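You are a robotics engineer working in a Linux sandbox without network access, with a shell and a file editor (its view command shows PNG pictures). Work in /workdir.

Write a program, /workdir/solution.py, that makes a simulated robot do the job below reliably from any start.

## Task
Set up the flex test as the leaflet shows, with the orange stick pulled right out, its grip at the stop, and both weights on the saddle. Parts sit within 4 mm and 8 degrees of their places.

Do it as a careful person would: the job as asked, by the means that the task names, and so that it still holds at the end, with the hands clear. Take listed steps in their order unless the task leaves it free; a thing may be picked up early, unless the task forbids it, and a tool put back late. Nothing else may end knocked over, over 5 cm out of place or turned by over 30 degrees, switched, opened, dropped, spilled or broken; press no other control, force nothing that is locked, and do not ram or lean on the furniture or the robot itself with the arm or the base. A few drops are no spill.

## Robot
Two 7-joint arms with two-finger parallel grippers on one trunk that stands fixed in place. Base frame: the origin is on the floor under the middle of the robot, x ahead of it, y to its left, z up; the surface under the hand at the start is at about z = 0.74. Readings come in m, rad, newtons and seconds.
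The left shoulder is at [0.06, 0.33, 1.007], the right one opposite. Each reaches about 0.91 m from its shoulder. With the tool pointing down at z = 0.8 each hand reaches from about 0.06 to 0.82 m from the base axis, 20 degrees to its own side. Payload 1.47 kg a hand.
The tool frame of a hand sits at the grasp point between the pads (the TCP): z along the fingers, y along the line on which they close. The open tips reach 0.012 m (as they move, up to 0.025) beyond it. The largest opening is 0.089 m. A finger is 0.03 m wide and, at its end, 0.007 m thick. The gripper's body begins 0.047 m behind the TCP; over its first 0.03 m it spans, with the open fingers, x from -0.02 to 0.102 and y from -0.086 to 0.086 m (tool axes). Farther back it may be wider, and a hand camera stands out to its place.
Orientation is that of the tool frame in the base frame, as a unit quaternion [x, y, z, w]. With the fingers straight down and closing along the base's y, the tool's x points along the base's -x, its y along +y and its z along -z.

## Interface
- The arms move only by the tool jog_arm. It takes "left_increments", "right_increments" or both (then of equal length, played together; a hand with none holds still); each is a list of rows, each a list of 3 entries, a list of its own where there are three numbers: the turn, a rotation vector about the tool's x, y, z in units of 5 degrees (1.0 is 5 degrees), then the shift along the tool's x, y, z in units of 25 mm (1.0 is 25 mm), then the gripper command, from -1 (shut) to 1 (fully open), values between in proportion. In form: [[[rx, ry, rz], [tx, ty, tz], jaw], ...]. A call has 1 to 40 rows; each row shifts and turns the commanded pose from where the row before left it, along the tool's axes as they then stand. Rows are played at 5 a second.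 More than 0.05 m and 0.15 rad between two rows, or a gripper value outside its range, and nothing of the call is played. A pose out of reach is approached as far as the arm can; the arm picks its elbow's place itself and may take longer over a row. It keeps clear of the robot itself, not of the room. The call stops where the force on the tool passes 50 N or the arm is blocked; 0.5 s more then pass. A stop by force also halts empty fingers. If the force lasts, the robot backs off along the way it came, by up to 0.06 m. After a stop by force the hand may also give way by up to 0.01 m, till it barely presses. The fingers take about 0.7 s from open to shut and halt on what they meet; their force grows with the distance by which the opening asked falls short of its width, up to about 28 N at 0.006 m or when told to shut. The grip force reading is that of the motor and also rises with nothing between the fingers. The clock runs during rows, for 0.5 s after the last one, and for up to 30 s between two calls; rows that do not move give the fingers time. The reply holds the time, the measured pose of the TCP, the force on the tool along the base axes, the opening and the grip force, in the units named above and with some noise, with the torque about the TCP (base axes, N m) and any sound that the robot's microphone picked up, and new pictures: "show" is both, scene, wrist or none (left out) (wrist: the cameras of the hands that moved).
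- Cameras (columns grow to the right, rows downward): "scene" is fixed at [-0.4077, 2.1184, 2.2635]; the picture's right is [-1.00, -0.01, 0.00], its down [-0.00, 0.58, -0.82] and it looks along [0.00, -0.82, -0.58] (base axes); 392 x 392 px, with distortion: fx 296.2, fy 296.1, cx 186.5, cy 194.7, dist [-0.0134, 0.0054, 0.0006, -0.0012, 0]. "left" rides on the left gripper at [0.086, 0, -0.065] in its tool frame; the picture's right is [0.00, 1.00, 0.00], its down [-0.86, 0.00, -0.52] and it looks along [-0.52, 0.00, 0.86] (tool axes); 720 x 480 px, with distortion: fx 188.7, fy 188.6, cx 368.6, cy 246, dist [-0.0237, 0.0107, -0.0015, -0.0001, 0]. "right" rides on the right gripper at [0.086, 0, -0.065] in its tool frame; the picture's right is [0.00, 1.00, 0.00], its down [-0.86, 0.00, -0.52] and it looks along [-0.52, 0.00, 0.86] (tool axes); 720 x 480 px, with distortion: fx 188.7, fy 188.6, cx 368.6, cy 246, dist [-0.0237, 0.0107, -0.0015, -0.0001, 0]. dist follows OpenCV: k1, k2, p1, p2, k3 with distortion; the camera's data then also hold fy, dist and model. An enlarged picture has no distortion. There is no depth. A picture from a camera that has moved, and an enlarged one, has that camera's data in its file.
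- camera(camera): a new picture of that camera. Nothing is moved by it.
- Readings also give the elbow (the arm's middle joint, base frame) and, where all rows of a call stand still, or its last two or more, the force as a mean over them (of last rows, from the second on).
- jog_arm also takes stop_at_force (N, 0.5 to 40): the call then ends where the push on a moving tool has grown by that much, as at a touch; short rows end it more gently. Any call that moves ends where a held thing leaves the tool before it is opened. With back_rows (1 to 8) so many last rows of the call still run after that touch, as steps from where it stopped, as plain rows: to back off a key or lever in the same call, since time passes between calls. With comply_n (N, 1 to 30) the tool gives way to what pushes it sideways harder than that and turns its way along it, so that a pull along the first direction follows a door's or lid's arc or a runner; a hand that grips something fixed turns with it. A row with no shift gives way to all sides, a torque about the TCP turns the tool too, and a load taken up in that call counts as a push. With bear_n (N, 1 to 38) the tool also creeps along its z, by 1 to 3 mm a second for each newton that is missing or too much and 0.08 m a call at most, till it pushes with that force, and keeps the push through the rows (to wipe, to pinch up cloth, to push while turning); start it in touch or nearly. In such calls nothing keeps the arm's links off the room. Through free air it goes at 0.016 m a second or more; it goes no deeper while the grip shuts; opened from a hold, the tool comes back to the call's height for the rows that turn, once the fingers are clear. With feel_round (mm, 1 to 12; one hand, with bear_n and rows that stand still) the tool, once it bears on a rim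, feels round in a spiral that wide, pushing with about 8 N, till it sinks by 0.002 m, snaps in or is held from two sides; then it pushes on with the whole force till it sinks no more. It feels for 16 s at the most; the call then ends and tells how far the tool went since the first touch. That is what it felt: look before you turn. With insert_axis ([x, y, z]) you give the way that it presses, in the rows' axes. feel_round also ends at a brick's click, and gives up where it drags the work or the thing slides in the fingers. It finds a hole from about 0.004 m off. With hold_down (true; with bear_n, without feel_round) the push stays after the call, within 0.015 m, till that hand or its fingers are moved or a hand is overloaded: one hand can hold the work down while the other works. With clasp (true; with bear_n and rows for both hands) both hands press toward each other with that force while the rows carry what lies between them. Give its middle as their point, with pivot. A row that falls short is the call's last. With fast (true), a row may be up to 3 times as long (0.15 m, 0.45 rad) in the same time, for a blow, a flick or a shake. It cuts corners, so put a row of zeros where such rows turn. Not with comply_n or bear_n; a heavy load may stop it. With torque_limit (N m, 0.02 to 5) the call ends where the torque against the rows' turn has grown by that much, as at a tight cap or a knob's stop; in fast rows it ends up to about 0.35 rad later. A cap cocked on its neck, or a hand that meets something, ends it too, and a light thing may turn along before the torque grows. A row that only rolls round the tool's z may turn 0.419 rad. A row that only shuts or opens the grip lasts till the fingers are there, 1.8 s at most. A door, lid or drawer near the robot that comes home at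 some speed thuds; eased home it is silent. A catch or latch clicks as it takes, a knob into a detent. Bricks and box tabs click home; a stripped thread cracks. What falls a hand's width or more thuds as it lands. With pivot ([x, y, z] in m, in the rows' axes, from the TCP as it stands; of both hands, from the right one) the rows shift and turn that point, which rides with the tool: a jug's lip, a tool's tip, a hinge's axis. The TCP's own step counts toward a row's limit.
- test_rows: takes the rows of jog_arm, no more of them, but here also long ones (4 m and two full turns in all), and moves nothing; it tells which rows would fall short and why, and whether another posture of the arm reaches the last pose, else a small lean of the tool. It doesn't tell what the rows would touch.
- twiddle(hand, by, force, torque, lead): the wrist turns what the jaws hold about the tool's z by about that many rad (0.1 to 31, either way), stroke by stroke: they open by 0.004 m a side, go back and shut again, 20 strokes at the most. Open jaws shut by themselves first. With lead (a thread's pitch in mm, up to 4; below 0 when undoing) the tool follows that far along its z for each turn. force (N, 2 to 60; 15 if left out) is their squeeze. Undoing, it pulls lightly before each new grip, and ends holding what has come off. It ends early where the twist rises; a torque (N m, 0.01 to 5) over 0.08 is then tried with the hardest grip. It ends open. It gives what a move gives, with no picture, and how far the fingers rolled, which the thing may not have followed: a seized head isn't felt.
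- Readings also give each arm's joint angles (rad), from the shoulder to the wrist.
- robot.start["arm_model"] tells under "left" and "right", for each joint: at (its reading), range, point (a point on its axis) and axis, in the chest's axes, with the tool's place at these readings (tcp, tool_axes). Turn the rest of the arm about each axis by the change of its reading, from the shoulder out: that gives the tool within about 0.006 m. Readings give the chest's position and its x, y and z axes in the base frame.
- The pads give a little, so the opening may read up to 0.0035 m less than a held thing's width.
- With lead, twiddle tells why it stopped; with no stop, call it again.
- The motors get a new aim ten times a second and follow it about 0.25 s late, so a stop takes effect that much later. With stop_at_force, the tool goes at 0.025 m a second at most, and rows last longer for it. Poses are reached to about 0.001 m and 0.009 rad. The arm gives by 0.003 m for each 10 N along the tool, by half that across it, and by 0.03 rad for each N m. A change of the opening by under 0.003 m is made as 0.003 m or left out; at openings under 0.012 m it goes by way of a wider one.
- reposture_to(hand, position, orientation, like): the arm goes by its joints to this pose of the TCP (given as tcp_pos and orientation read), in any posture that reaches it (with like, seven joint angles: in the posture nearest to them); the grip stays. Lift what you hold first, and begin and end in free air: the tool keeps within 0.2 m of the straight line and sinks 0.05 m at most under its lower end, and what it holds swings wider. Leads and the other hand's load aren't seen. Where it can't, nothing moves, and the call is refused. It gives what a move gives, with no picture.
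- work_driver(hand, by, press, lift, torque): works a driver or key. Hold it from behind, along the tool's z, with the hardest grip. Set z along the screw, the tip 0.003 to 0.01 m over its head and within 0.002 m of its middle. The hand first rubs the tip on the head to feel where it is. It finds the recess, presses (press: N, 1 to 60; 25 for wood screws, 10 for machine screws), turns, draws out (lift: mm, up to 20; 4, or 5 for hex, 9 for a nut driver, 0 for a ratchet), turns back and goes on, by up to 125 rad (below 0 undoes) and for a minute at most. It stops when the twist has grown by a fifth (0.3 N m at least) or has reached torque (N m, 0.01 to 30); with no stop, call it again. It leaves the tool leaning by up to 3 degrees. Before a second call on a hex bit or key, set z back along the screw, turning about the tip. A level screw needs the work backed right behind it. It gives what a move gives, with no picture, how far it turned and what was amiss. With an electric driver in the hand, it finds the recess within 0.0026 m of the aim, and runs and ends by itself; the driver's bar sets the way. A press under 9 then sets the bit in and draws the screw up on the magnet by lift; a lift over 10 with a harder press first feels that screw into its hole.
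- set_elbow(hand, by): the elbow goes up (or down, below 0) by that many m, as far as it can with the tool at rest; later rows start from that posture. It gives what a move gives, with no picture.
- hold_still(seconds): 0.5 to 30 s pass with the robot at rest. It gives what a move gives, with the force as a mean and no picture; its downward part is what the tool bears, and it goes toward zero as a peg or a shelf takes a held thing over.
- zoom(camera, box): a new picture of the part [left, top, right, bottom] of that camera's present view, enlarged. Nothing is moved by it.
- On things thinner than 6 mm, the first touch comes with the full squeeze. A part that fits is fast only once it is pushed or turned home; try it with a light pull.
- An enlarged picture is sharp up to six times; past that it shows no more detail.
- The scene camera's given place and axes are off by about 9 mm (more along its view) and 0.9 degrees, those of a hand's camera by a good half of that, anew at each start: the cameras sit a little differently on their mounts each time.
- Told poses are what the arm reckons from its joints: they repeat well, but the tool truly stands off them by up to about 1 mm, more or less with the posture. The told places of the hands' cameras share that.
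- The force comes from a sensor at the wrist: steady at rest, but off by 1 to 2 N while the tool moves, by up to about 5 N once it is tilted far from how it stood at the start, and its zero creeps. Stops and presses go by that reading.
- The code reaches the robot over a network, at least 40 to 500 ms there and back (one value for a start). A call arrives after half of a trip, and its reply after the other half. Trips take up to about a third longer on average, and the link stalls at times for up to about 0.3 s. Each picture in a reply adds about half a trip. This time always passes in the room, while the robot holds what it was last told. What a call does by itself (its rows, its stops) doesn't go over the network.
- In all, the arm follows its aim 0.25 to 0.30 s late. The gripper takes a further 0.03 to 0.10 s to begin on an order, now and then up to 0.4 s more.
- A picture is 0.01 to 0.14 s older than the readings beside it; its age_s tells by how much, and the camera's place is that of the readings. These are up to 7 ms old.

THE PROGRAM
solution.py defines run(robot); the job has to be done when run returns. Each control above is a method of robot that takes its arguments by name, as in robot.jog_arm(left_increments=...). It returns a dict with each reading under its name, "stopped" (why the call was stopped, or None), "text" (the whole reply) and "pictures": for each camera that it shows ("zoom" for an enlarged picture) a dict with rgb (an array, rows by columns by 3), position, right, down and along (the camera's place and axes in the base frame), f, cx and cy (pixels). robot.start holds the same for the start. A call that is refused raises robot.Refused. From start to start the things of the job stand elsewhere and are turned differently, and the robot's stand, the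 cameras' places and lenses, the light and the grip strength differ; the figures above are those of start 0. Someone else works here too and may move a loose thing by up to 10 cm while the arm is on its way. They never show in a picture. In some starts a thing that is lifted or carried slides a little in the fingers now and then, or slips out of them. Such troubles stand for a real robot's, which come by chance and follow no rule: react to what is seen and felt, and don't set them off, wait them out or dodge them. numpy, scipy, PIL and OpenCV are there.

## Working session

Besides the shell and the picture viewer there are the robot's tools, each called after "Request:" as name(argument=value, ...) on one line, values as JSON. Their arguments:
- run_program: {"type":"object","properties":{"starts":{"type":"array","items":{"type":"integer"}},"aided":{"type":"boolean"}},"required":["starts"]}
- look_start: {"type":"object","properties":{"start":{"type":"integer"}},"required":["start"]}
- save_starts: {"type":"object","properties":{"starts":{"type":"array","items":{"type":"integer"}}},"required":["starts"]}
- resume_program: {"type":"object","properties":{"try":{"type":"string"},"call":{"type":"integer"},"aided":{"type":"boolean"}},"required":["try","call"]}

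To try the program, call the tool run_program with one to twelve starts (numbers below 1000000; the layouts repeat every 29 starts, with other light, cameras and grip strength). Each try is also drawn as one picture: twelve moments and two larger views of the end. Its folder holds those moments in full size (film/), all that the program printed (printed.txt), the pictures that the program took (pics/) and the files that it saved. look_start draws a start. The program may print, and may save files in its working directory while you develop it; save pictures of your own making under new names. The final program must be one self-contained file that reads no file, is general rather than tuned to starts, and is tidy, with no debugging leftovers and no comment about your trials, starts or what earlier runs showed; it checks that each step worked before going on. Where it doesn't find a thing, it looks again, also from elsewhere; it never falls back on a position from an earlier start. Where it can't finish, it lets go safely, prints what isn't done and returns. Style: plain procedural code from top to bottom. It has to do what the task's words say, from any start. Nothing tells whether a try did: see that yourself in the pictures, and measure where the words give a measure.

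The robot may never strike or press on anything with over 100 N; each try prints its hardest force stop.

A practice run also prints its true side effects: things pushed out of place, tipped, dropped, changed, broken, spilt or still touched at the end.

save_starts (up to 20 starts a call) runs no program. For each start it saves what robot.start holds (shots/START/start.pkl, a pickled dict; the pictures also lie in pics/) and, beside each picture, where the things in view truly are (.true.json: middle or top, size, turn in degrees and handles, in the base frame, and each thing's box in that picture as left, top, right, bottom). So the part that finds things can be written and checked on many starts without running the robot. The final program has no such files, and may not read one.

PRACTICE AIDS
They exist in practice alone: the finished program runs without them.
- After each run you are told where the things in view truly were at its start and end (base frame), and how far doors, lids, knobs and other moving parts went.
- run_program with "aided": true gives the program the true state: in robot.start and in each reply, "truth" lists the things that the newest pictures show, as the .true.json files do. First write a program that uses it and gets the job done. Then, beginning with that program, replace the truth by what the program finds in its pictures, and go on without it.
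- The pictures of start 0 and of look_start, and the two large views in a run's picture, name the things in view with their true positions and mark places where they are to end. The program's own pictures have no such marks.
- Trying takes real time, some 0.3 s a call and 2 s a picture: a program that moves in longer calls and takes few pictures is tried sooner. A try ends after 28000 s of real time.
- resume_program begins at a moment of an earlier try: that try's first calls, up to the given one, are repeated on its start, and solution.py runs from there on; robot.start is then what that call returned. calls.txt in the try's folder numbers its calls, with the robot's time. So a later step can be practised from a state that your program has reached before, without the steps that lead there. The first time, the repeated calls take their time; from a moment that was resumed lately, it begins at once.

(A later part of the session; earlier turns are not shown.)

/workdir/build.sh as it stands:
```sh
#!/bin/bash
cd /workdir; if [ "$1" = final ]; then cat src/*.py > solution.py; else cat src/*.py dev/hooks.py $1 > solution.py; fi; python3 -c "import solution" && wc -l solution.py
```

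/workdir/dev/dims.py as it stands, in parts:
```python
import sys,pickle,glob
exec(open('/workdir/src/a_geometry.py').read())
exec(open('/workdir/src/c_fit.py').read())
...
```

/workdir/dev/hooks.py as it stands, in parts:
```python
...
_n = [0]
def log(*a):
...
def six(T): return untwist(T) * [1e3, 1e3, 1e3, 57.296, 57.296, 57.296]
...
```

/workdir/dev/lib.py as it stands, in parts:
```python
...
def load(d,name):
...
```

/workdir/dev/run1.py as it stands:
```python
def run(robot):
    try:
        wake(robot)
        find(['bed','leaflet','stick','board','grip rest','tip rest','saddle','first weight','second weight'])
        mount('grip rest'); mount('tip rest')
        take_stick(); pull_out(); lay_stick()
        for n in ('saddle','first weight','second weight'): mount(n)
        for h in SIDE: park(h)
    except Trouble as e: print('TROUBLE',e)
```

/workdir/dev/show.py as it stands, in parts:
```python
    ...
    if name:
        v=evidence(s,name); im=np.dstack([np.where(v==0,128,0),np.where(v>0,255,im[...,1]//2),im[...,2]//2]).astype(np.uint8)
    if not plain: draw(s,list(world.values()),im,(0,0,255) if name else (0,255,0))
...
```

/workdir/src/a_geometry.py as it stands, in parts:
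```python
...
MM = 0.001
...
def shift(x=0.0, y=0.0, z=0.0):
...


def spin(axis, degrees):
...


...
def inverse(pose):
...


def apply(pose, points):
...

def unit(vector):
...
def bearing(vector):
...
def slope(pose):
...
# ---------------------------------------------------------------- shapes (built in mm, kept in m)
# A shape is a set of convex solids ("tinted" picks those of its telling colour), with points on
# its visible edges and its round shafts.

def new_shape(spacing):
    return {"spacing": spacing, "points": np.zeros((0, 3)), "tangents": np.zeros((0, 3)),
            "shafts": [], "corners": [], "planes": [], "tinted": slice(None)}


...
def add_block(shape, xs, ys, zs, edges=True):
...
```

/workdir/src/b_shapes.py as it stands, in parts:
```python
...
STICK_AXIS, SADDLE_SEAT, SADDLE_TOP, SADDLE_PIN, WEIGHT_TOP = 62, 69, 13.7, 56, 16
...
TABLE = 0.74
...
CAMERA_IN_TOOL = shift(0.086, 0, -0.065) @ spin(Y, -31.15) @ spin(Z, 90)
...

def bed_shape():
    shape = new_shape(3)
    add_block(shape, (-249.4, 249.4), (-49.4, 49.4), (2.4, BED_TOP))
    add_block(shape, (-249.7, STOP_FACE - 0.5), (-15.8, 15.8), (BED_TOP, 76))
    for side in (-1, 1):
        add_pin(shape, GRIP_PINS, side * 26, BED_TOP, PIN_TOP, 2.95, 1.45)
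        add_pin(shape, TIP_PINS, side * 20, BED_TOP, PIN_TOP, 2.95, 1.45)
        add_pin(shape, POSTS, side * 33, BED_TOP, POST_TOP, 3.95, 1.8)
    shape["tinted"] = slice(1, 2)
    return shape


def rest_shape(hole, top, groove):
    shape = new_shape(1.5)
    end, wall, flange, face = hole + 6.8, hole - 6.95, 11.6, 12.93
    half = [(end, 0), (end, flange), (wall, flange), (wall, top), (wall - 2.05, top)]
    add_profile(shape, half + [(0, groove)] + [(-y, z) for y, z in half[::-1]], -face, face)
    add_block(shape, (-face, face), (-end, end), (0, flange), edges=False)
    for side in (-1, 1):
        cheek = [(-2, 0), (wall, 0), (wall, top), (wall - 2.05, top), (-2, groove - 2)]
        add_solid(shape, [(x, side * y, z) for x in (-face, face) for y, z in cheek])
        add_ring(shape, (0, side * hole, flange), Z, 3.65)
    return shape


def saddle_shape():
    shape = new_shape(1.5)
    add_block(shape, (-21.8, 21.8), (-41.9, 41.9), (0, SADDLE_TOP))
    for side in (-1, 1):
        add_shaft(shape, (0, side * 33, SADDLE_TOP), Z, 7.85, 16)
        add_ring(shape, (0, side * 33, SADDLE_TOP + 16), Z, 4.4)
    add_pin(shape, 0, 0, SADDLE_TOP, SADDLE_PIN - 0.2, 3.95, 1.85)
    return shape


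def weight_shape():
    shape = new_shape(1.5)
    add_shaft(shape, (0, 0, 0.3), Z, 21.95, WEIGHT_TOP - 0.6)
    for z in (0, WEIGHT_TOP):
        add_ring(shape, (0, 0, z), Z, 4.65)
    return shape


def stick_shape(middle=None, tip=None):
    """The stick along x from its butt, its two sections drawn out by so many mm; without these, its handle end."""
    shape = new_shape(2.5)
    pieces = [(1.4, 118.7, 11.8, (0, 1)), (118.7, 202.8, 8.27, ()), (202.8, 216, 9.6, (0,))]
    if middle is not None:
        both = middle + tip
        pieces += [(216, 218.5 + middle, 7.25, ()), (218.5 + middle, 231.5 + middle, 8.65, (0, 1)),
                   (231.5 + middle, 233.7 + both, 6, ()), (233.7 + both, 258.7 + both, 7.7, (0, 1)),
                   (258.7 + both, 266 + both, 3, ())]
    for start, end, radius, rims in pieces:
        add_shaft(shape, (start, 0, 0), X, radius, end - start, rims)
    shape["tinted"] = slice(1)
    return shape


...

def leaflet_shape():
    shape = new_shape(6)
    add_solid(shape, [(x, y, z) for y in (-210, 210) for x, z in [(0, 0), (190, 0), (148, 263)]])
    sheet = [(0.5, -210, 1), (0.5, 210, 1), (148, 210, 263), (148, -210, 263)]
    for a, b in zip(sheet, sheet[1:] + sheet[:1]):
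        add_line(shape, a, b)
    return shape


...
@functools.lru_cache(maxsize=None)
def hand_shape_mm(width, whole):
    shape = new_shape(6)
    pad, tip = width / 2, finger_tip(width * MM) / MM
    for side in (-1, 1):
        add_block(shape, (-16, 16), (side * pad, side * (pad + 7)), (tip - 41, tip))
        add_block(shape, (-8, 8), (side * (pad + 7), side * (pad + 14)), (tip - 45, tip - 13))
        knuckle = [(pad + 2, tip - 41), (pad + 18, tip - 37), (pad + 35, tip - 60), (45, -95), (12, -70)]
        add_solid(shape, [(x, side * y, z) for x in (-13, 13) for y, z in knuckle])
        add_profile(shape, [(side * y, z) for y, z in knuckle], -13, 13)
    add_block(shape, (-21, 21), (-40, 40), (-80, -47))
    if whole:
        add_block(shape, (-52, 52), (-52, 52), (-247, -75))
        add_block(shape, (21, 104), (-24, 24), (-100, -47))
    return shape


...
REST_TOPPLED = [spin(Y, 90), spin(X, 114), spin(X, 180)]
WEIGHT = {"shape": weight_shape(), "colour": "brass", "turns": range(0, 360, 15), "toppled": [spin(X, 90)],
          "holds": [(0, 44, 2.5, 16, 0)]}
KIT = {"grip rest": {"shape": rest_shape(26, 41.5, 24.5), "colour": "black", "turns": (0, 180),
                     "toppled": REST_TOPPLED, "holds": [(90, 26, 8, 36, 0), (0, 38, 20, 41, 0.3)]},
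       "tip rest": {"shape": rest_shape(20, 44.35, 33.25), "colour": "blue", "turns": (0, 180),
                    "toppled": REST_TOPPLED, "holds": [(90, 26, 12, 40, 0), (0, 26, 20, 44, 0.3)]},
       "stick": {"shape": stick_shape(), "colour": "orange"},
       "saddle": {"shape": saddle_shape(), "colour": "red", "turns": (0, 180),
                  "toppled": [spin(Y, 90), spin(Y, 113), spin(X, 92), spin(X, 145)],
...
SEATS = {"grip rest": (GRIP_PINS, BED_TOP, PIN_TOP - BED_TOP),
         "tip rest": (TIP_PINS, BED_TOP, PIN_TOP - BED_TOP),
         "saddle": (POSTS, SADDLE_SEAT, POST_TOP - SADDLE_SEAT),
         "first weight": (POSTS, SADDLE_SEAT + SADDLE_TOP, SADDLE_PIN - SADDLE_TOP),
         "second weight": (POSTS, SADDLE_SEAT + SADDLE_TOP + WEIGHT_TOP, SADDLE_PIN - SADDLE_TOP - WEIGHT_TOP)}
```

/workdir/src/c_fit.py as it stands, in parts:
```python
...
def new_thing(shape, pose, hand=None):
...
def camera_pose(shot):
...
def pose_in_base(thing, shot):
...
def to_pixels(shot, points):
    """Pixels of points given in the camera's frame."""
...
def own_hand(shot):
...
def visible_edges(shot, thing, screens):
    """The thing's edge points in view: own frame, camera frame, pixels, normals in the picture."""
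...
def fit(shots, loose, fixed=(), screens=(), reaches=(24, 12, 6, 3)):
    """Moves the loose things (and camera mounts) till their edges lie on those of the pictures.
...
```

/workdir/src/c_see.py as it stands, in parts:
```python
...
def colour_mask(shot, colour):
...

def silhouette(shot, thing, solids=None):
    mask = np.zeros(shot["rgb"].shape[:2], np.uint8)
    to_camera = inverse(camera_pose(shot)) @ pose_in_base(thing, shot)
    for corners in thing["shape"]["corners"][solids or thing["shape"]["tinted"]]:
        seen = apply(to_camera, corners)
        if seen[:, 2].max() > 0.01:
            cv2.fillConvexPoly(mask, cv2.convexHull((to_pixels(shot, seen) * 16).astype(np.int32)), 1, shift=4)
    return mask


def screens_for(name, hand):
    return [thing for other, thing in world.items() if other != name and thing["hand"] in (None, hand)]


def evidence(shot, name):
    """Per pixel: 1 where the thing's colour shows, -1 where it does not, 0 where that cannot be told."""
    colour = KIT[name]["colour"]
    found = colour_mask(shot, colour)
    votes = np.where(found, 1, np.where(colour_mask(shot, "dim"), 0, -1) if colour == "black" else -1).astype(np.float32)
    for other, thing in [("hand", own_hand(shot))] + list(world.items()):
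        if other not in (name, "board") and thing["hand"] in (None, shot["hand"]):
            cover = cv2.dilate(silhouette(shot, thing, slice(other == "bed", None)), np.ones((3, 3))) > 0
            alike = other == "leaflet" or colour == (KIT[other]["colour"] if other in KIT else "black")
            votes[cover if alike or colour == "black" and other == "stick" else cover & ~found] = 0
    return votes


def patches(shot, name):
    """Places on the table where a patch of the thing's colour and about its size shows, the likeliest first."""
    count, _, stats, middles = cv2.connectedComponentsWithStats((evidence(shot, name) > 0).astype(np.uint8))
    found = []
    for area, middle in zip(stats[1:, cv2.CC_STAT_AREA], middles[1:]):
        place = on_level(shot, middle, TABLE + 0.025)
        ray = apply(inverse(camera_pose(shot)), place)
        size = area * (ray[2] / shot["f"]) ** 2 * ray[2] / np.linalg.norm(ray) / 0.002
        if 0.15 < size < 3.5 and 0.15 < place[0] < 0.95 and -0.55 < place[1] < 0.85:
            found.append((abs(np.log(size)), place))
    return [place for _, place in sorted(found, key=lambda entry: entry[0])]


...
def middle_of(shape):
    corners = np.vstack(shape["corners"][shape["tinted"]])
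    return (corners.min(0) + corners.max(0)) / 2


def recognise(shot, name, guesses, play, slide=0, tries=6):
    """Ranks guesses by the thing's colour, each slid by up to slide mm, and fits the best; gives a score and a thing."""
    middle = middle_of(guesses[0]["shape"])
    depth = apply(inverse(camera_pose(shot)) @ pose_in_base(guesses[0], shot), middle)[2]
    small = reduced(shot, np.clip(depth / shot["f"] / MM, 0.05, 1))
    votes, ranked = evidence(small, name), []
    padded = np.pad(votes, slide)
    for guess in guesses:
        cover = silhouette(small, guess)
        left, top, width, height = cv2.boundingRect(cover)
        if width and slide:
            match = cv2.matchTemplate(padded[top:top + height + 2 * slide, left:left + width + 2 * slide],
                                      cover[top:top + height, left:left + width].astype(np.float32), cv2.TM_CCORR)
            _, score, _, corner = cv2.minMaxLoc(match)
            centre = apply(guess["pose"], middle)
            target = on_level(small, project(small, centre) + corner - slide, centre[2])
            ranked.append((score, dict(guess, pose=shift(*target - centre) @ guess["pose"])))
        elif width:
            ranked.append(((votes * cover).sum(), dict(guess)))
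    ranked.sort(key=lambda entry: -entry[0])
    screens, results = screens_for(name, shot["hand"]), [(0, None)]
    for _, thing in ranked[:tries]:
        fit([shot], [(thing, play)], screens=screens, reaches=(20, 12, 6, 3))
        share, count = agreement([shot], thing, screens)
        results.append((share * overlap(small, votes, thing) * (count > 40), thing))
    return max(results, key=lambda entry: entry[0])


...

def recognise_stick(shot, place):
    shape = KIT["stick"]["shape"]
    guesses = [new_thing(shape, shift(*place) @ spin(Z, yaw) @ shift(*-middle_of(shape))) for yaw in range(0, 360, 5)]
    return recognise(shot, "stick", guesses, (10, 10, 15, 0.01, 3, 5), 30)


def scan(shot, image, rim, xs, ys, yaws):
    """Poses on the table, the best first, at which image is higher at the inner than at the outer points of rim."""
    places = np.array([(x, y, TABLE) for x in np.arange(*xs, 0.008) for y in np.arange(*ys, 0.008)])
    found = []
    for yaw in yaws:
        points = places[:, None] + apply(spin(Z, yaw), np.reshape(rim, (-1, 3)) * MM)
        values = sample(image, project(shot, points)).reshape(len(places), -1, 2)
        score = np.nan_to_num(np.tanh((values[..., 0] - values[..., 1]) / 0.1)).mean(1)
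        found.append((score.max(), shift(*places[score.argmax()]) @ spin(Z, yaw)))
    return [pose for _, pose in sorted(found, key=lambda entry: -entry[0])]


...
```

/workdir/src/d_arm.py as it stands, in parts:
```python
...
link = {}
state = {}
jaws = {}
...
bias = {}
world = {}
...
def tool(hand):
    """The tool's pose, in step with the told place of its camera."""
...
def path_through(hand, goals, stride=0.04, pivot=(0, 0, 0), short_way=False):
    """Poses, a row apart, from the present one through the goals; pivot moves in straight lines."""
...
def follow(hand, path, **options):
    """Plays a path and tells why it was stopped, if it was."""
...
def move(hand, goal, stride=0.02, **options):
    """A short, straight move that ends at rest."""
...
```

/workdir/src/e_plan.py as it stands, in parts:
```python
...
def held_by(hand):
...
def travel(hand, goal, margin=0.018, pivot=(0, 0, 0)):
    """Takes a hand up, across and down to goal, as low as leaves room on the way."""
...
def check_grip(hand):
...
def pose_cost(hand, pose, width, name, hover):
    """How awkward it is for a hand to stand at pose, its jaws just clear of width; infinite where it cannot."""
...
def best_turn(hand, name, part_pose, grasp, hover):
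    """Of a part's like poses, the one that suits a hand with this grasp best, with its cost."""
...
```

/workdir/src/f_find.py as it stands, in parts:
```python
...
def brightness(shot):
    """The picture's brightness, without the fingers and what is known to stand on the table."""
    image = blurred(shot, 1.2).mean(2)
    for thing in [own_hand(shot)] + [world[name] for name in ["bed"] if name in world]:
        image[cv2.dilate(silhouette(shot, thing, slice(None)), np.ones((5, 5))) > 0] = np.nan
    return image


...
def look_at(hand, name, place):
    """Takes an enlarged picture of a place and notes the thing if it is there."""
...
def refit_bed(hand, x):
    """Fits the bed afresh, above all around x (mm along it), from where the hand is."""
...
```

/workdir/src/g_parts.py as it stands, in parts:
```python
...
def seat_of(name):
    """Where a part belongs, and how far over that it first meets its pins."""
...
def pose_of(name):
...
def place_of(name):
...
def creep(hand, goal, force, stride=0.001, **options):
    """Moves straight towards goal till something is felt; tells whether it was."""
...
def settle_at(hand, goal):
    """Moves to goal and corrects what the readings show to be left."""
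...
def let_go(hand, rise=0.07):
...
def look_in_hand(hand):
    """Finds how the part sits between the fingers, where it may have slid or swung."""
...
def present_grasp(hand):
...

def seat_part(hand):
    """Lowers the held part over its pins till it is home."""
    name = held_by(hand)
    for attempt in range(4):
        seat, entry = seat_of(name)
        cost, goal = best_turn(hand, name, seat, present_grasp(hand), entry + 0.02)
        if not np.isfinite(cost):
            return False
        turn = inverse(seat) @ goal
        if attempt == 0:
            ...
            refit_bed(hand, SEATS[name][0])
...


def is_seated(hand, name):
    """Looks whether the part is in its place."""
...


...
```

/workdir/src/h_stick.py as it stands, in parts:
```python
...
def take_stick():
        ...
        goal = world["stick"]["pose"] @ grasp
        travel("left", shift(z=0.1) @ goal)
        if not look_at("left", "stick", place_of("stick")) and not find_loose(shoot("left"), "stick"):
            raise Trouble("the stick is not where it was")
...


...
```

View /tmp/m.png

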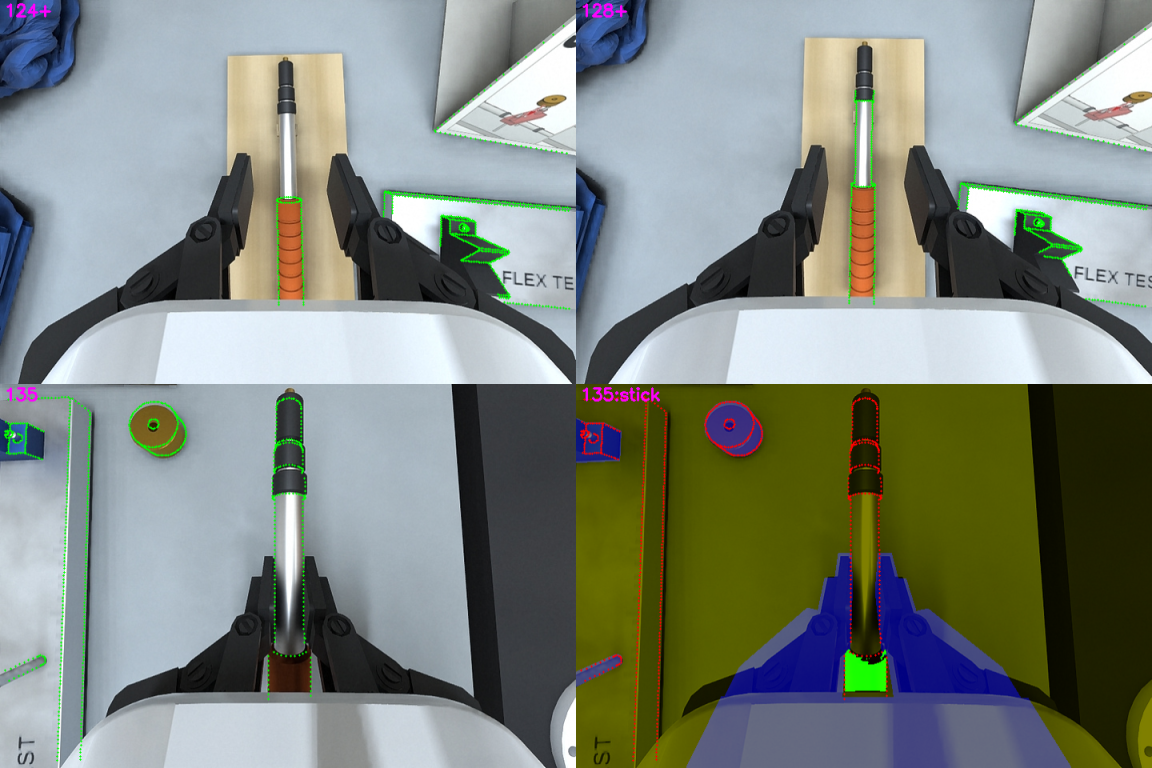

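```bash
cd /workdir && awk '/#60\]/{f=1} /#75\]/{f=0} f' runs/015_start1/log.txt | cut -c1-170 | grep -v "recognise  \|fit_bed  "; awk '/#114\]/{f=1} /#119\]/{f=0} f' runs/015_start1/log.txt | cut -c1-170 | grep jog
```

```text
[109.2 #60] look_in_hand tip rest grasp [ -0.06   0.42  37.26   0.02   0.16 -90.41] at [600.9  66.1 822.9] yaw -87.2 tilt 0.3 | err [-0.1  0.1 -2.1] tyaw -88.0 ttilt 0 (1
[112.4 #61]   jog right 5 {'stop_at_force': 5} [0.6007, 0.0653, 0.8202] F [0.0, 0.0, -0.4] w 0.026 27.9  
[113.5 #62]   jog right 2 {'stop_at_force': 5} [0.6018, 0.0663, 0.8201] F [0.0, -0.1, -0.4] w 0.026 28.2  
[114.7 #63]   jog right 2 {'stop_at_force': 5} [0.601, 0.0655, 0.82] F [0.4, -0.1, -0.5] w 0.026 27.4  
[114.7 #64] look_in_hand tip rest grasp [ -0.08   0.45  37.28   0.05   0.24 -90.48] at [601.5  65.8 804.7] yaw -87.1 tilt 0.4 | err [-0.5 -0.2 -1.3] tyaw -88.0 ttilt 0 (0
[116.5 #65]   jog right 2 {'stop_at_force': 5} [0.6008, 0.0664, 0.8182] F [0.1, 0.1, -0.6] w 0.026 28.1  
[119.5 #66]   jog right 26 {'stop_at_force': 7} [0.601, 0.0661, 0.8117] F [-0.5, -0.7, 0.3] w 0.026 28.0 stopped in row 11 (right hand): TOUCH 
[121.5 #67]   jog right 6 {} [0.6007, 0.0664, 0.8338] F [0.1, -0.2, -0.6] w 0.026 27.9  
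[121.5 #69] refit_bed at [591.6 270.9 795.4] yaw -87.2 tilt 0.2 | err [ 0.6 -0.1 -1.6] tyaw -87.0 ttilt 0 (2.2s)
[121.5 #70] look_in_hand tip rest grasp [ -0.02   0.43  37.27   0.05   0.2  -90.3 ] at [601.2  66.8 818. ] yaw -87.3 tilt 0.2 | err [ 0.2 -0.2 -2. ] tyaw -88.0 ttilt 0 (1
[124.5 #71]   jog right 4 {'stop_at_force': 5} [0.6012, 0.0657, 0.8208] F [0.4, 0.1, -0.2] w 0.026 27.9  
[124.5 #72] look_in_hand tip rest grasp [ -0.06   0.46  37.29   0.04   0.23 -90.43] at [601.7  65.6 805. ] yaw -87.2 tilt 0.2 | err [-0.3 -0.4 -2. ] tyaw -88.0 ttilt 0 (1
[126.2 #73]   jog right 2 {'stop_at_force': 5} [0.6012, 0.0663, 0.8181] F [0.1, 0.3, -0.7] w 0.026 27.3  
[129.3 #74]   jog right 26 {'stop_at_force': 7} [0.601, 0.0663, 0.8117] F [-0.4, -0.5, 0.0] w 0.026 27.9 stopped in row 11 (right hand): TOUCH 
[192.3 #115]   jog right 2 {'stop_at_force': 5} [0.6013, 0.0657, 0.8194] F [-0.1, 0.3, -0.4] w 0.026 27.6  
[198.5 #116]   jog right 26 {'stop_at_force': 7} [0.6012, 0.0662, 0.7967] F [-0.2, -0.1, 0.5] w 0.026 27.6 stopped in row 26 (right hand): TOUCH 
[200.5 #117]   jog right 5 {} [0.6012, 0.0663, 0.7968] F [0.0, 0.0, 0.1] w 0.04 0.0  
[202.6 #118]   jog right 6 {} [0.6016, 0.0652, 0.8544] F [-0.1, 0.2, -0.1] w 0.0405 0.2  
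[208.8 #122]   jog right 20 {} [0.3589, -0.5207, 1.0391] F [0.0, 0.3, -0.1] w 0.04 0.0  
[212.4 #123]   jog left 13 {} [0.6354, 0.6389, 0.8815] F [0.6, -0.3, -0.6] w 0.0452 0.1  
[220.9 #125]   jog left 35 {} [0.4735, 0.612, 0.8876] F [0.0, -0.3, -0.7] w 0.0452 0.1  
[229.3 #127]   jog left 35 {} [0.6353, 0.6384, 0.8851] F [0.5, -0.4, -0.6] w 0.0452 0.0  
[232.0 #130]   jog left 4 {} [0.6397, 0.6384, 0.8397] F [0.4, -0.4, -0.6] w 0.0452 0.0  
[237.0 #131]   jog left 21 {'stop_at_force': 5} [0.6386, 0.6387, 0.7791] F [0.4, -0.5, -0.6] w 0.0452 0.1  
[239.2 #132]   jog left 5 {} [0.6386, 0.6386, 0.7792] F [0.3, -0.7, -0.7] w 0.0168 27.8  
[241.6 #133]   jog left 8 {} [0.6386, 0.6386, 0.8192] F [0.6, -0.5, -1.9] w 0.0168 28.0  
[248.7 #134]   jog left 30 {} [0.3602, 0.1879, 0.8176] F [0.3, -0.7, -1.9] w 0.0168 27.8  
```

```bash
cd /workdir && cat > /tmp/run3.py <<'EOF'
def run(robot):
    link['robot']=robot; state.update({k:v for k,v in robot.start.items() if k!='pictures'})
    h='right'; bias[h]=np.zeros(3); jaws[h]=0
    P=tool(h)
    for tag,opt in [('plain15',dict(stop_at_force=15)),('comply1',dict(stop_at_force=12,comply_n=1))]:
        out=[]
        for dx,dy in [(0,0),(1,0),(-1,0),(0,1),(0,-1),(2,0),(-2,0),(0,2),(0,-2)]:
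            G=shift(dx*MM,dy*MM,0)@P; move(h,G); move(h,G); a=(tool(h)[:3,3]-P[:3,3])*1e3
            follow(h,path_through(h,[shift(z=-.025)@G],.001,short_way=True),**opt)
            b=(tool(h)[:3,3]-P[:3,3])*1e3
            out.append(f"{a[0]:.1f},{a[1]:.1f}>{b[0]:.1f},{b[1]:.1f},{b[2]:.0f} F{state[h+'_force'][:2]}")
            move(h,shift(z=P[2,3]-tool(h)[2,3])@tool(h),stride=.004)
        print(tag,*out,sep='\n ')
EOF
./build.sh /tmp/run3.py; sed -n 64,68p runs/015_start1/calls.txt | cut -c1-150
```

```text
1486 solution.py
64 115.0 s zoom
65 116.5 s jog_arm
66 119.5 s jog_arm
67 121.5 s jog_arm
68 121.7 s zoom
```

Request:
resume_program(try="015_start1", call=65, aided=true)

```text
start 1: the program ran to its end; ended at 284 s after 72 calls; force stops 0; side effects: flex tip rest is still touched; picture: runs/016_start1/film.png
truly, at the start (base frame, m): flex test bed middle [0.591, 0.271, 0.797], turned -87.0 degrees; orange test stick middle [0.603, 0.633, 0.775], turned 9.0 degrees; grip rest middle [0.605, -0.053, 0.77], turned -91.0 degrees; tip rest middle [0.58, -0.117, 0.771], turned -9.0 degrees; load saddle middle [0.711, -0.108, 0.777], turned -91.0 degrees; disc weight middle [0.482, 0.045, 0.748], turned 127.0 degrees; disc weight middle [0.546, -0.231, 0.748], turned 87.0 degrees; flex test leaflet middle [0.796, 0.258, 0.873], turned -92.0 degrees
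truly, at the end (base frame, m): flex test bed middle [0.591, 0.271, 0.797], turned -87.0 degrees; orange test stick middle [0.603, 0.633, 0.775], turned 9.0 degrees; grip rest middle [0.582, 0.456, 0.781], turned -87.0 degrees; tip rest middle [0.601, 0.065, 0.801], turned -88.0 degrees; load saddle middle [0.711, -0.108, 0.777], turned -91.0 degrees; disc weight middle [0.482, 0.045, 0.748], turned 127.0 degrees; disc weight middle [0.546, -0.231, 0.748], turned 87.0 degrees; weight board middle [0.62, -0.093, 0.744], turned -91.0 degrees; flex test leaflet middle [0.796, 0.258, 0.873], turned -92.0 degrees; orange test stick middle section middle [0.634, 0.638, 0.775], slid to 0.0 (shut 0.0, open 0.12); stick board middle [0.628, 0.637, 0.756], turned -81.0 degrees; orange test stick tip section middle [0.66, 0.642, 0.775], slid to 0.0 (shut 0.0, open 0.12)
truly, parts that move: orange test stick middle section slides from 0 (shut) to 120 (open) mm: 0 at the start, 0 to 0 on the way, 0 at the end; orange test stick tip section slides from 0 (shut) to 120 (open) mm: 0 at the start, 0 to 0 on the way, 0 at the end
plain15
 -0.1,0.0>0.0,-0.4,-7 F[-0.6, -0.7]
 1.8,0.1>2.6,0.5,-5 F[0.1, 0.4]
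 -0.6,-0.4>-0.3,-0.4,-22 F[-1.7, -1.4]
 0.2,1.0>0.3,0.2,-6 F[-0.8, -0.9]
 0.3,-0.6>-0.3,-0.6,-22 F[-0.4, -0.1]
 2.1,-0.1>3.2,0.7,-5 F[0.1, 0.2]
 -2.0,-0.1>-1.4,-0.4,-22 F[0.3, -1.3]
 0.1,1.7>1.5,1.9,-5 F[0.2, 0.1]
 -0.5,-1.4>-0.4,-1.2,-22 F[-2.8, -0.7]
comply1
 -0.6,0.0>-0.9,-0.9,-22 F[-0.9, -0.1]
 1.2,-0.1>-0.7,-0.8,-22 F[0.6, 0.3]
 -1.3,-0.6>-0.5,-0.2,-22 F[-2.0, -1.6]
 -0.1,1.1>0.1,0.7,-7 F[-1.1, -0.7]
 0.3,-1.2>-0.3,-0.6,-22 F[-1.4, -1.2]
 2.0,0.5>3.0,0.4,-5 F[0.1, 0.3]
 -1.7,0.0>-0.7,-0.1,-22 F[-1.6, -1.6]
 0.0,0.9>0.3,1.6,-5 F[0.0, 0.3]
 -0.1,-2.2>-0.6,-1.1,-22 F[0.4, -0.3]
```

```bash
cd /workdir && python3 dev/show.py 015 68 70+ 72+ 119 && cp /tmp/m.png /tmp/m1.png && python3 dev/show.py 015 70 72
```

```text
(no output)
```

View /tmp/m.png

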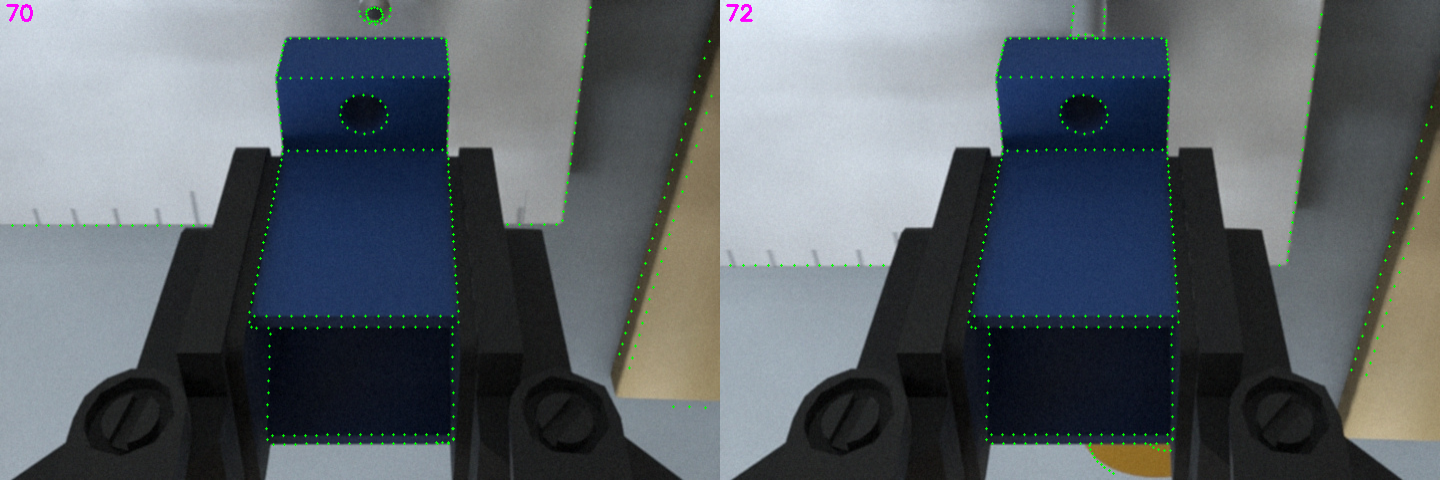

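```bash
cd /workdir && cat > /tmp/t6.py <<'EOF'
exec(open('/workdir/dev/lib.py').read())
A=[];b=[]
for d,h,row in [(4,'right',453),(15,'right',407),(21,'right',428),(4,'left',412),(15,'left',445),(21,'left',426)]:
    s=load(f'runs/009_start{d}','wide_'+h); C=CAMERA_IN_TOOL@s['mount']
    r=C[:3,:3]@np.r_[(np.array([s['centre'][0],row])-s['centre'])/s['f'],1]
    n=unit(np.array([r[2],-r[0]])); A.append(n); b.append(n@C[[0,2],3]); print(C[:3,3]*1e3,r)
x=np.linalg.lstsq(np.array(A),np.array(b),rcond=None)[0]; print(x*1e3,(np.array(A)@x-b)*1e3)
s=load('runs/009_start15','wide_right'); C=CAMERA_IN_TOOL@s['mount']
for u,v in [(1030-720,888-480),(1200-720,890-480),(950-720,912-480),(1270-720,915-480),(905-720,950-480)]:
    r=C[:3,:3]@np.r_[(np.array([u,v])-s['centre'])/s['f'],1]; print((C[:3,3]+r*(x[1]-C[2,3])/r[2])*1e3, (C[:3,3]+r*(x[0]-C[0,3])/r[0])*1e3)
EOF
python3 /tmp/t6.py
```

```text
[ 90.43   5.48 -59.88] [-1.46 -0.    0.29]
[ 87.17  -4.28 -68.12] [-1.25 -0.01  0.41]
[ 90.24  -0.21 -64.75] [-1.34 -0.    0.36]
[ 92.73   5.4  -68.46] [-1.27 -0.01  0.4 ]
[ 80.77  -1.32 -58.77] [-1.43 -0.01  0.29]
[ 88.35  -4.28 -64.74] [-1.33  0.01  0.37]
[ 23.19 -46.77] [-0.05  0.26 -0.06 -0.15  0.17 -0.16]
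[ 21.7  -20.92 -46.77] [ 23.19 -20.54 -47.26]
[ 20.35  26.42 -46.77] [ 23.19  25.11 -47.68]
[  2.25 -50.73 -46.77] [ 23.19 -39.27 -52.04]
[ -0.39  56.   -46.77] [ 23.19  39.76 -52.52]
[-50.81 -92.96 -46.77] [ 23.19 -45.39 -58.22]
```

```bash
cd /workdir && python3 - <<'EOF'
def edit(p,*pairs):
    s=open(p).read()
    for a,b in pairs:
        if isinstance(a,tuple): a=s[s.index(a[0]):s.index(a[1]) if a[1] else None]
        assert a in s,(p,a); s=s.replace(a,b)
    open(p,'w').write(s)
import inspect
open('/workdir/dev/ed.py','w').write('''def edit(p,*pairs):
    p='/workdir/'+p; s=open(p).read()
    for a,b in pairs:
        if isinstance(a,tuple):
            i=s.index(a[0]); a=s[i:s.index(a[1],i+1) if a[1] else None]
        assert a in s,(p,a); s=s.replace(a,b)
    open(p,'w').write(s)
''')
EOF
python3 - <<'EOF'
exec(open('/workdir/dev/ed.py').read())
edit('src/a_geometry.py',
 ('''# A shape is a set of convex solids ("tinted" picks those of its telling colour), with points on
# its visible edges and its round shafts.''','''# A shape is a set of convex solids, with points on its visible edges and its round shafts.
# It is told by the first of its colours, which all its solids have unless "tinted" lists some.'''),
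 ('def new_shape(spacing):','def new_shape(spacing, *colours):'),
 ('"tinted": slice(None)}','"colours": colours}'))
edit('src/b_shapes.py',
 ('def bed_shape():\n    shape = new_shape(3)','def bed_shape():\n    shape = new_shape(3, "black")'),
 ('shape["tinted"] = slice(1, 2)','shape["tinted"] = [1]'),
 ('def rest_shape(hole, top, groove):\n    shape = new_shape(1.5)','def rest_shape(hole, top, groove, colour):\n    shape = new_shape(1.5, colour)'),
 ('def saddle_shape():\n    shape = new_shape(1.5)','def saddle_shape():\n    shape = new_shape(1.5, "red")'),
 ('def weight_shape():\n    shape = new_shape(1.5)','def weight_shape():\n    shape = new_shape(1.5, "brass")'),
 ('    shape = new_shape(2.5)\n','    shape = new_shape(2.5, *(("orange", "black") if middle is None else ("black", "orange")))\n'),
 ('shape["tinted"] = slice(1)','shape["tinted"] = [0] if middle is None else [2, 4, 6]'),
 ('def leaflet_shape():\n    shape = new_shape(6)','def leaflet_shape():\n    shape = new_shape(6, "black", "blue", "red", "orange", "brass")'),
 ('def hand_shape_mm(width, whole):\n    shape = new_shape(6)','def hand_shape_mm(width, whole):\n    shape = new_shape(6, "black")'),
 ('add_block(shape, (-21, 21), (-40, 40), (-80, -47))','add_block(shape, (-23, 23), (-60, 60), (-80, -47))'),
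 ('"colour": "brass", ',''),('rest_shape(26, 41.5, 24.5), "colour": "black"','rest_shape(26, 41.5, 24.5, "black")'),
 ('rest_shape(20, 44.35, 33.25), "colour": "blue"','rest_shape(20, 44.35, 33.25, "blue")'),(', "colour": "orange"',''),(', "colour": "red"',''))
edit('src/c_see.py',
 (('def silhouette','def screens_for'),'''def tinted(shape):
    return [shape["corners"][k] for k in shape["tinted"]] if "tinted" in shape else shape["corners"]


def silhouette(shot, thing, solids=None):
    """The pixels that a thing's tinted solids, or the given ones, cover."""
    mask = np.zeros(shot["rgb"].shape[:2], np.uint8)
    to_camera = inverse(camera_pose(shot)) @ pose_in_base(thing, shot)
    for corners in solids or tinted(thing["shape"]):
        seen = apply(to_camera, corners)
        if seen[:, 2].max() > 0.01:
            cv2.fillConvexPoly(mask, cv2.convexHull((to_pixels(shot, seen) * 16).astype(np.int32)), 1, shift=4)
    return mask


'''),
 (('def evidence','def patches'),'''def evidence(shot, name, colour):
    """Per pixel: 1 where the thing's colour shows, -1 where it does not, 0 where that cannot be told."""
    found = colour_mask(shot, colour)
    votes = np.where(found, 1, np.where(colour_mask(shot, "dim"), 0, -1) if colour == "black" else -1).astype(np.float32)
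    for other, thing in [("hand", own_hand(shot))] + list(world.items()):
        if other not in (name, "board") and thing["hand"] in (None, shot["hand"]):
            standing = thing["shape"]["corners"][other == "bed":]
            cover = cv2.dilate(silhouette(shot, thing, standing), np.ones((3, 3))) > 0
            votes[cover if colour in thing["shape"]["colours"] else cover & ~found] = 0
    return votes


'''),
 ('    count, _, stats, middles = cv2.connectedComponentsWithStats((evidence(shot, name) > 0).astype(np.uint8))','    votes = evidence(shot, name, KIT[name]["shape"]["colours"][0])\n    _, _, stats, middles = cv2.connectedComponentsWithStats((votes > 0).astype(np.uint8))'),
 ('np.vstack(shape["corners"][shape["tinted"]])','np.vstack(tinted(shape))'),
 ('evidence(small, name), []','evidence(small, name, guesses[0]["shape"]["colours"][0]), []'),
 (('def recognise_stick','def scan('),'''def recognise_stick(shot, place):
    shape = KIT["stick"]["shape"]
    guesses = [new_thing(shape, shift(*place) @ spin(Z, yaw) @ shift(*-middle_of(shape))) for yaw in range(0, 360, 5)]
    score, stick = recognise(shot, "stick", guesses, (10, 10, 15, 0.01, 3, 5), 30, tries=8)
    if stick is None:
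        return 0, None
    points = visible_edges(shot, stick, [])[0]
    middle = apply(stick["pose"], (0.11, 0, 0))
    for level in TABLE + MM * np.array([12, 35, STICK_AXIS]):
        if abs(middle[2] - level) < 0.005 and slope(stick["pose"]) < 2.5:
            stick["pose"] = shift(*middle[:2], level) @ spin(Z, bearing(stick["pose"][:3, 0])) @ shift(-0.11)
            fit([shot], [(stick, (5, 5, 0.01, 0.01, 0.01, 2))], reaches=(6, 3))
    return score * ((points[:, 0] > 0.13).sum() > 25), stick


'''))
edit('src/f_find.py',('silhouette(shot, thing, slice(None))','silhouette(shot, thing, thing["shape"]["corners"])'))
edit('src/h_stick.py',
 ('travel("left", shift(z=0.1) @ goal)\n        if not look_at("left", "stick", place_of("stick"))','travel("left", shift(z=0.2) @ goal)\n        if not look_at("left", "stick", apply(pose_of("stick"), (0.06, 0, 0)))'))
edit('src/g_parts.py',
 (('def seat_part','def is_seated'),'''def press_home(hand, home, entry):
    """Lowers the held part onto its pins; where it lands on them, lifts it and tries a little aside."""
    untried = [np.zeros(3)] + [apply(spin(Z, angle), X * radius * MM)
                               for radius, first in ((1.2, 0), (2.3, 30)) for angle in range(first, 360, 60)]
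    hint = np.zeros(3)
    while untried:
        aside = untried.pop(int(np.argmin([np.linalg.norm(spot - hint) + np.linalg.norm(spot) / 2 for spot in untried])))
        settle_at(hand, shift(*aside + Z * (entry + 0.003)) @ home)
        at_rest = np.array(state[hand + "_force"])
        for _ in range(3):
            top = tool(hand)[2, 3]
            creep(hand, shift(z=home[2, 3] - 0.005 - top) @ tool(hand), 10, comply_n=1.5)
            left = tool(hand)[2, 3] - home[2, 3]
            if left < 0.003:
                return True
            if left > entry - 0.006 or top - tool(hand)[2, 3] < 0.001:
                break
        push = (np.array(state[hand + "_force"]) - at_rest) * (1, 1, 0)
        hint = aside + unit(push) * 1.2 * MM * (np.linalg.norm(push) > 0.6)
        move(hand, shift(z=entry + 0.003 - left) @ tool(hand), stride=0.005)
        check_grip(hand)
    return False


def seat_part(hand):
    """Brings the held part over its pins, lines it up by sight and puts it on."""
    name = held_by(hand)
    seat, entry = seat_of(name)
    cost, goal = best_turn(hand, name, seat, present_grasp(hand), entry + 0.02)
    if not np.isfinite(cost):
        return False
    turn = inverse(seat) @ goal
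    for _ in range(2):
        travel(hand, shift(z=entry + 0.025) @ seat_of(name)[0] @ turn @ present_grasp(hand)["pose"])
        look_in_hand(hand)
        refit_bed(hand, SEATS[name][0])
        goal = seat_of(name)[0] @ turn
        if not np.isfinite(pose_cost(hand, goal @ present_grasp(hand)["pose"], world[name]["width"], name, 0.02)):
            return False
        settle_at(hand, shift(z=entry + 0.01) @ goal @ present_grasp(hand)["pose"])
        look_in_hand(hand)
        if press_home(hand, goal @ present_grasp(hand)["pose"], entry):
            let_go(hand, rise=entry + 0.04)
            return True
    return False


'''))
edit('dev/show.py',("evidence(s,name)","evidence(s,name,(world[name] if name in world else KIT[name])['shape']['colours'][0])"))
EOF
cat >> dev/hooks.py <<'EOF'
_ph=press_home
def press_home(h,home,entry):
    n=_n[0]; r=_ph(h,home,entry); log('press_home',held_by(h),h,r,'calls',_n[0]-n,'off(tool axes)',six(inverse(home)@tool(h)),'F',state[h+'_force']); return r
EOF
./build.sh dev/run1.py
```

```text
1516 solution.py
```

Request:
run_program(starts=[1], aided=true)

```text
start 1: the program ran to its end; ended at 159 s after 85 calls; force stops 0; side effects: none; picture: runs/017_start1/film.png
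truly, at the start (base frame, m): flex test bed middle [0.591, 0.271, 0.797], turned -87.0 degrees; orange test stick middle [0.603, 0.633, 0.775], turned 9.0 degrees; grip rest middle [0.605, -0.053, 0.77], turned -91.0 degrees; tip rest middle [0.58, -0.117, 0.771], turned -9.0 degrees; load saddle middle [0.711, -0.108, 0.777], turned -91.0 degrees; disc weight middle [0.482, 0.045, 0.748], turned 127.0 degrees; disc weight middle [0.546, -0.231, 0.748], turned 87.0 degrees; flex test leaflet middle [0.796, 0.258, 0.873], turned -92.0 degrees
truly, at the end (base frame, m): flex test bed middle [0.591, 0.271, 0.797], turned -87.0 degrees; orange test stick middle [0.603, 0.633, 0.775], turned 9.0 degrees; grip rest middle [0.583, 0.456, 0.781], turned -87.0 degrees; tip rest middle [0.602, 0.066, 0.782], turned -87.0 degrees; load saddle middle [0.711, -0.108, 0.777], turned -91.0 degrees; disc weight middle [0.482, 0.045, 0.748], turned 127.0 degrees; orange test stick middle section middle [0.634, 0.638, 0.775], slid to 0.0 (shut 0.0, open 0.12); orange test stick tip section middle [0.66, 0.642, 0.775], slid to 0.0 (shut 0.0, open 0.12); stick board middle [0.628, 0.637, 0.756], turned -81.0 degrees; blue t-shirt middle [0.748, 1.018, 0.784], its own corners (two of the hem, then the upper outer ends) [[0.842, 1.026, 0.743], [0.738, 0.999, 0.742], [0.829, 1.146, 0.752], [0.817, 0.958, 0.741]], the middle of its top edge [0.638, 1.05, 0.745], 12% lying open; flex test leaflet middle [0.796, 0.258, 0.873], turned -92.0 degrees
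truly, parts that move: orange test stick middle section slides from 0 (shut) to 120 (open) mm: 0 at the start, 0 to 0 on the way, 0 at the end; orange test stick tip section slides from 0 (shut) to 120 (open) mm: 0 at the start, 0 to 0 on the way, 0 at the end
TROUBLE the stick's collars cannot be made out
```

```bash
cd /workdir && grep press_home runs/017_start1/log.txt; cut -c1-200 runs/017_start1/log.txt | awk '/is_seated tip/{f=1} f' | grep -v "recognise  .* 0.[89]\|fit_bed  " | head -60
```

```text
[78.2 #42] press_home grip rest left True calls 2 off(tool axes) [ 0.85 -0.26 -1.38  0.11  0.1   0.18] F [-0.3, -0.1, 0.3]
[143.4 #76] press_home tip rest right True calls 14 off(tool axes) [-0.54 -0.44  0.78 -0.1  -0.18 -0.29] F [-1.3, -0.8, 5.7]
[147.8 #81] is_seated tip rest True [-0.36 -0.32 -0.49 -0.3   0.09 -0.11] at [601.6  66.4 780.9] yaw -87.3 tilt 0.2 | err [-0.4  0.4 -1.1] tyaw -87.0 ttilt 0 (3.0s)
[154.1 #82]   jog right 20 {} [0.3556, -0.5189, 1.0422] F [-0.1, -0.1, -0.2] w 0.0405 0.0  
[157.9 #83]   jog left 13 {} [0.6356, 0.6388, 0.9832] F [0.6, -0.2, -0.6] w 0.0452 0.0  
[157.9 #84] look_at left stick True at [604.2 632.9 775. ] yaw 9.1 tilt 0.0 | err [ 1.2 -0.1  0. ] tyaw 9.0 ttilt 0 (1.2s)
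[157.9 #85] TROUBLE in drawn_out the stick's collars cannot be made out
```

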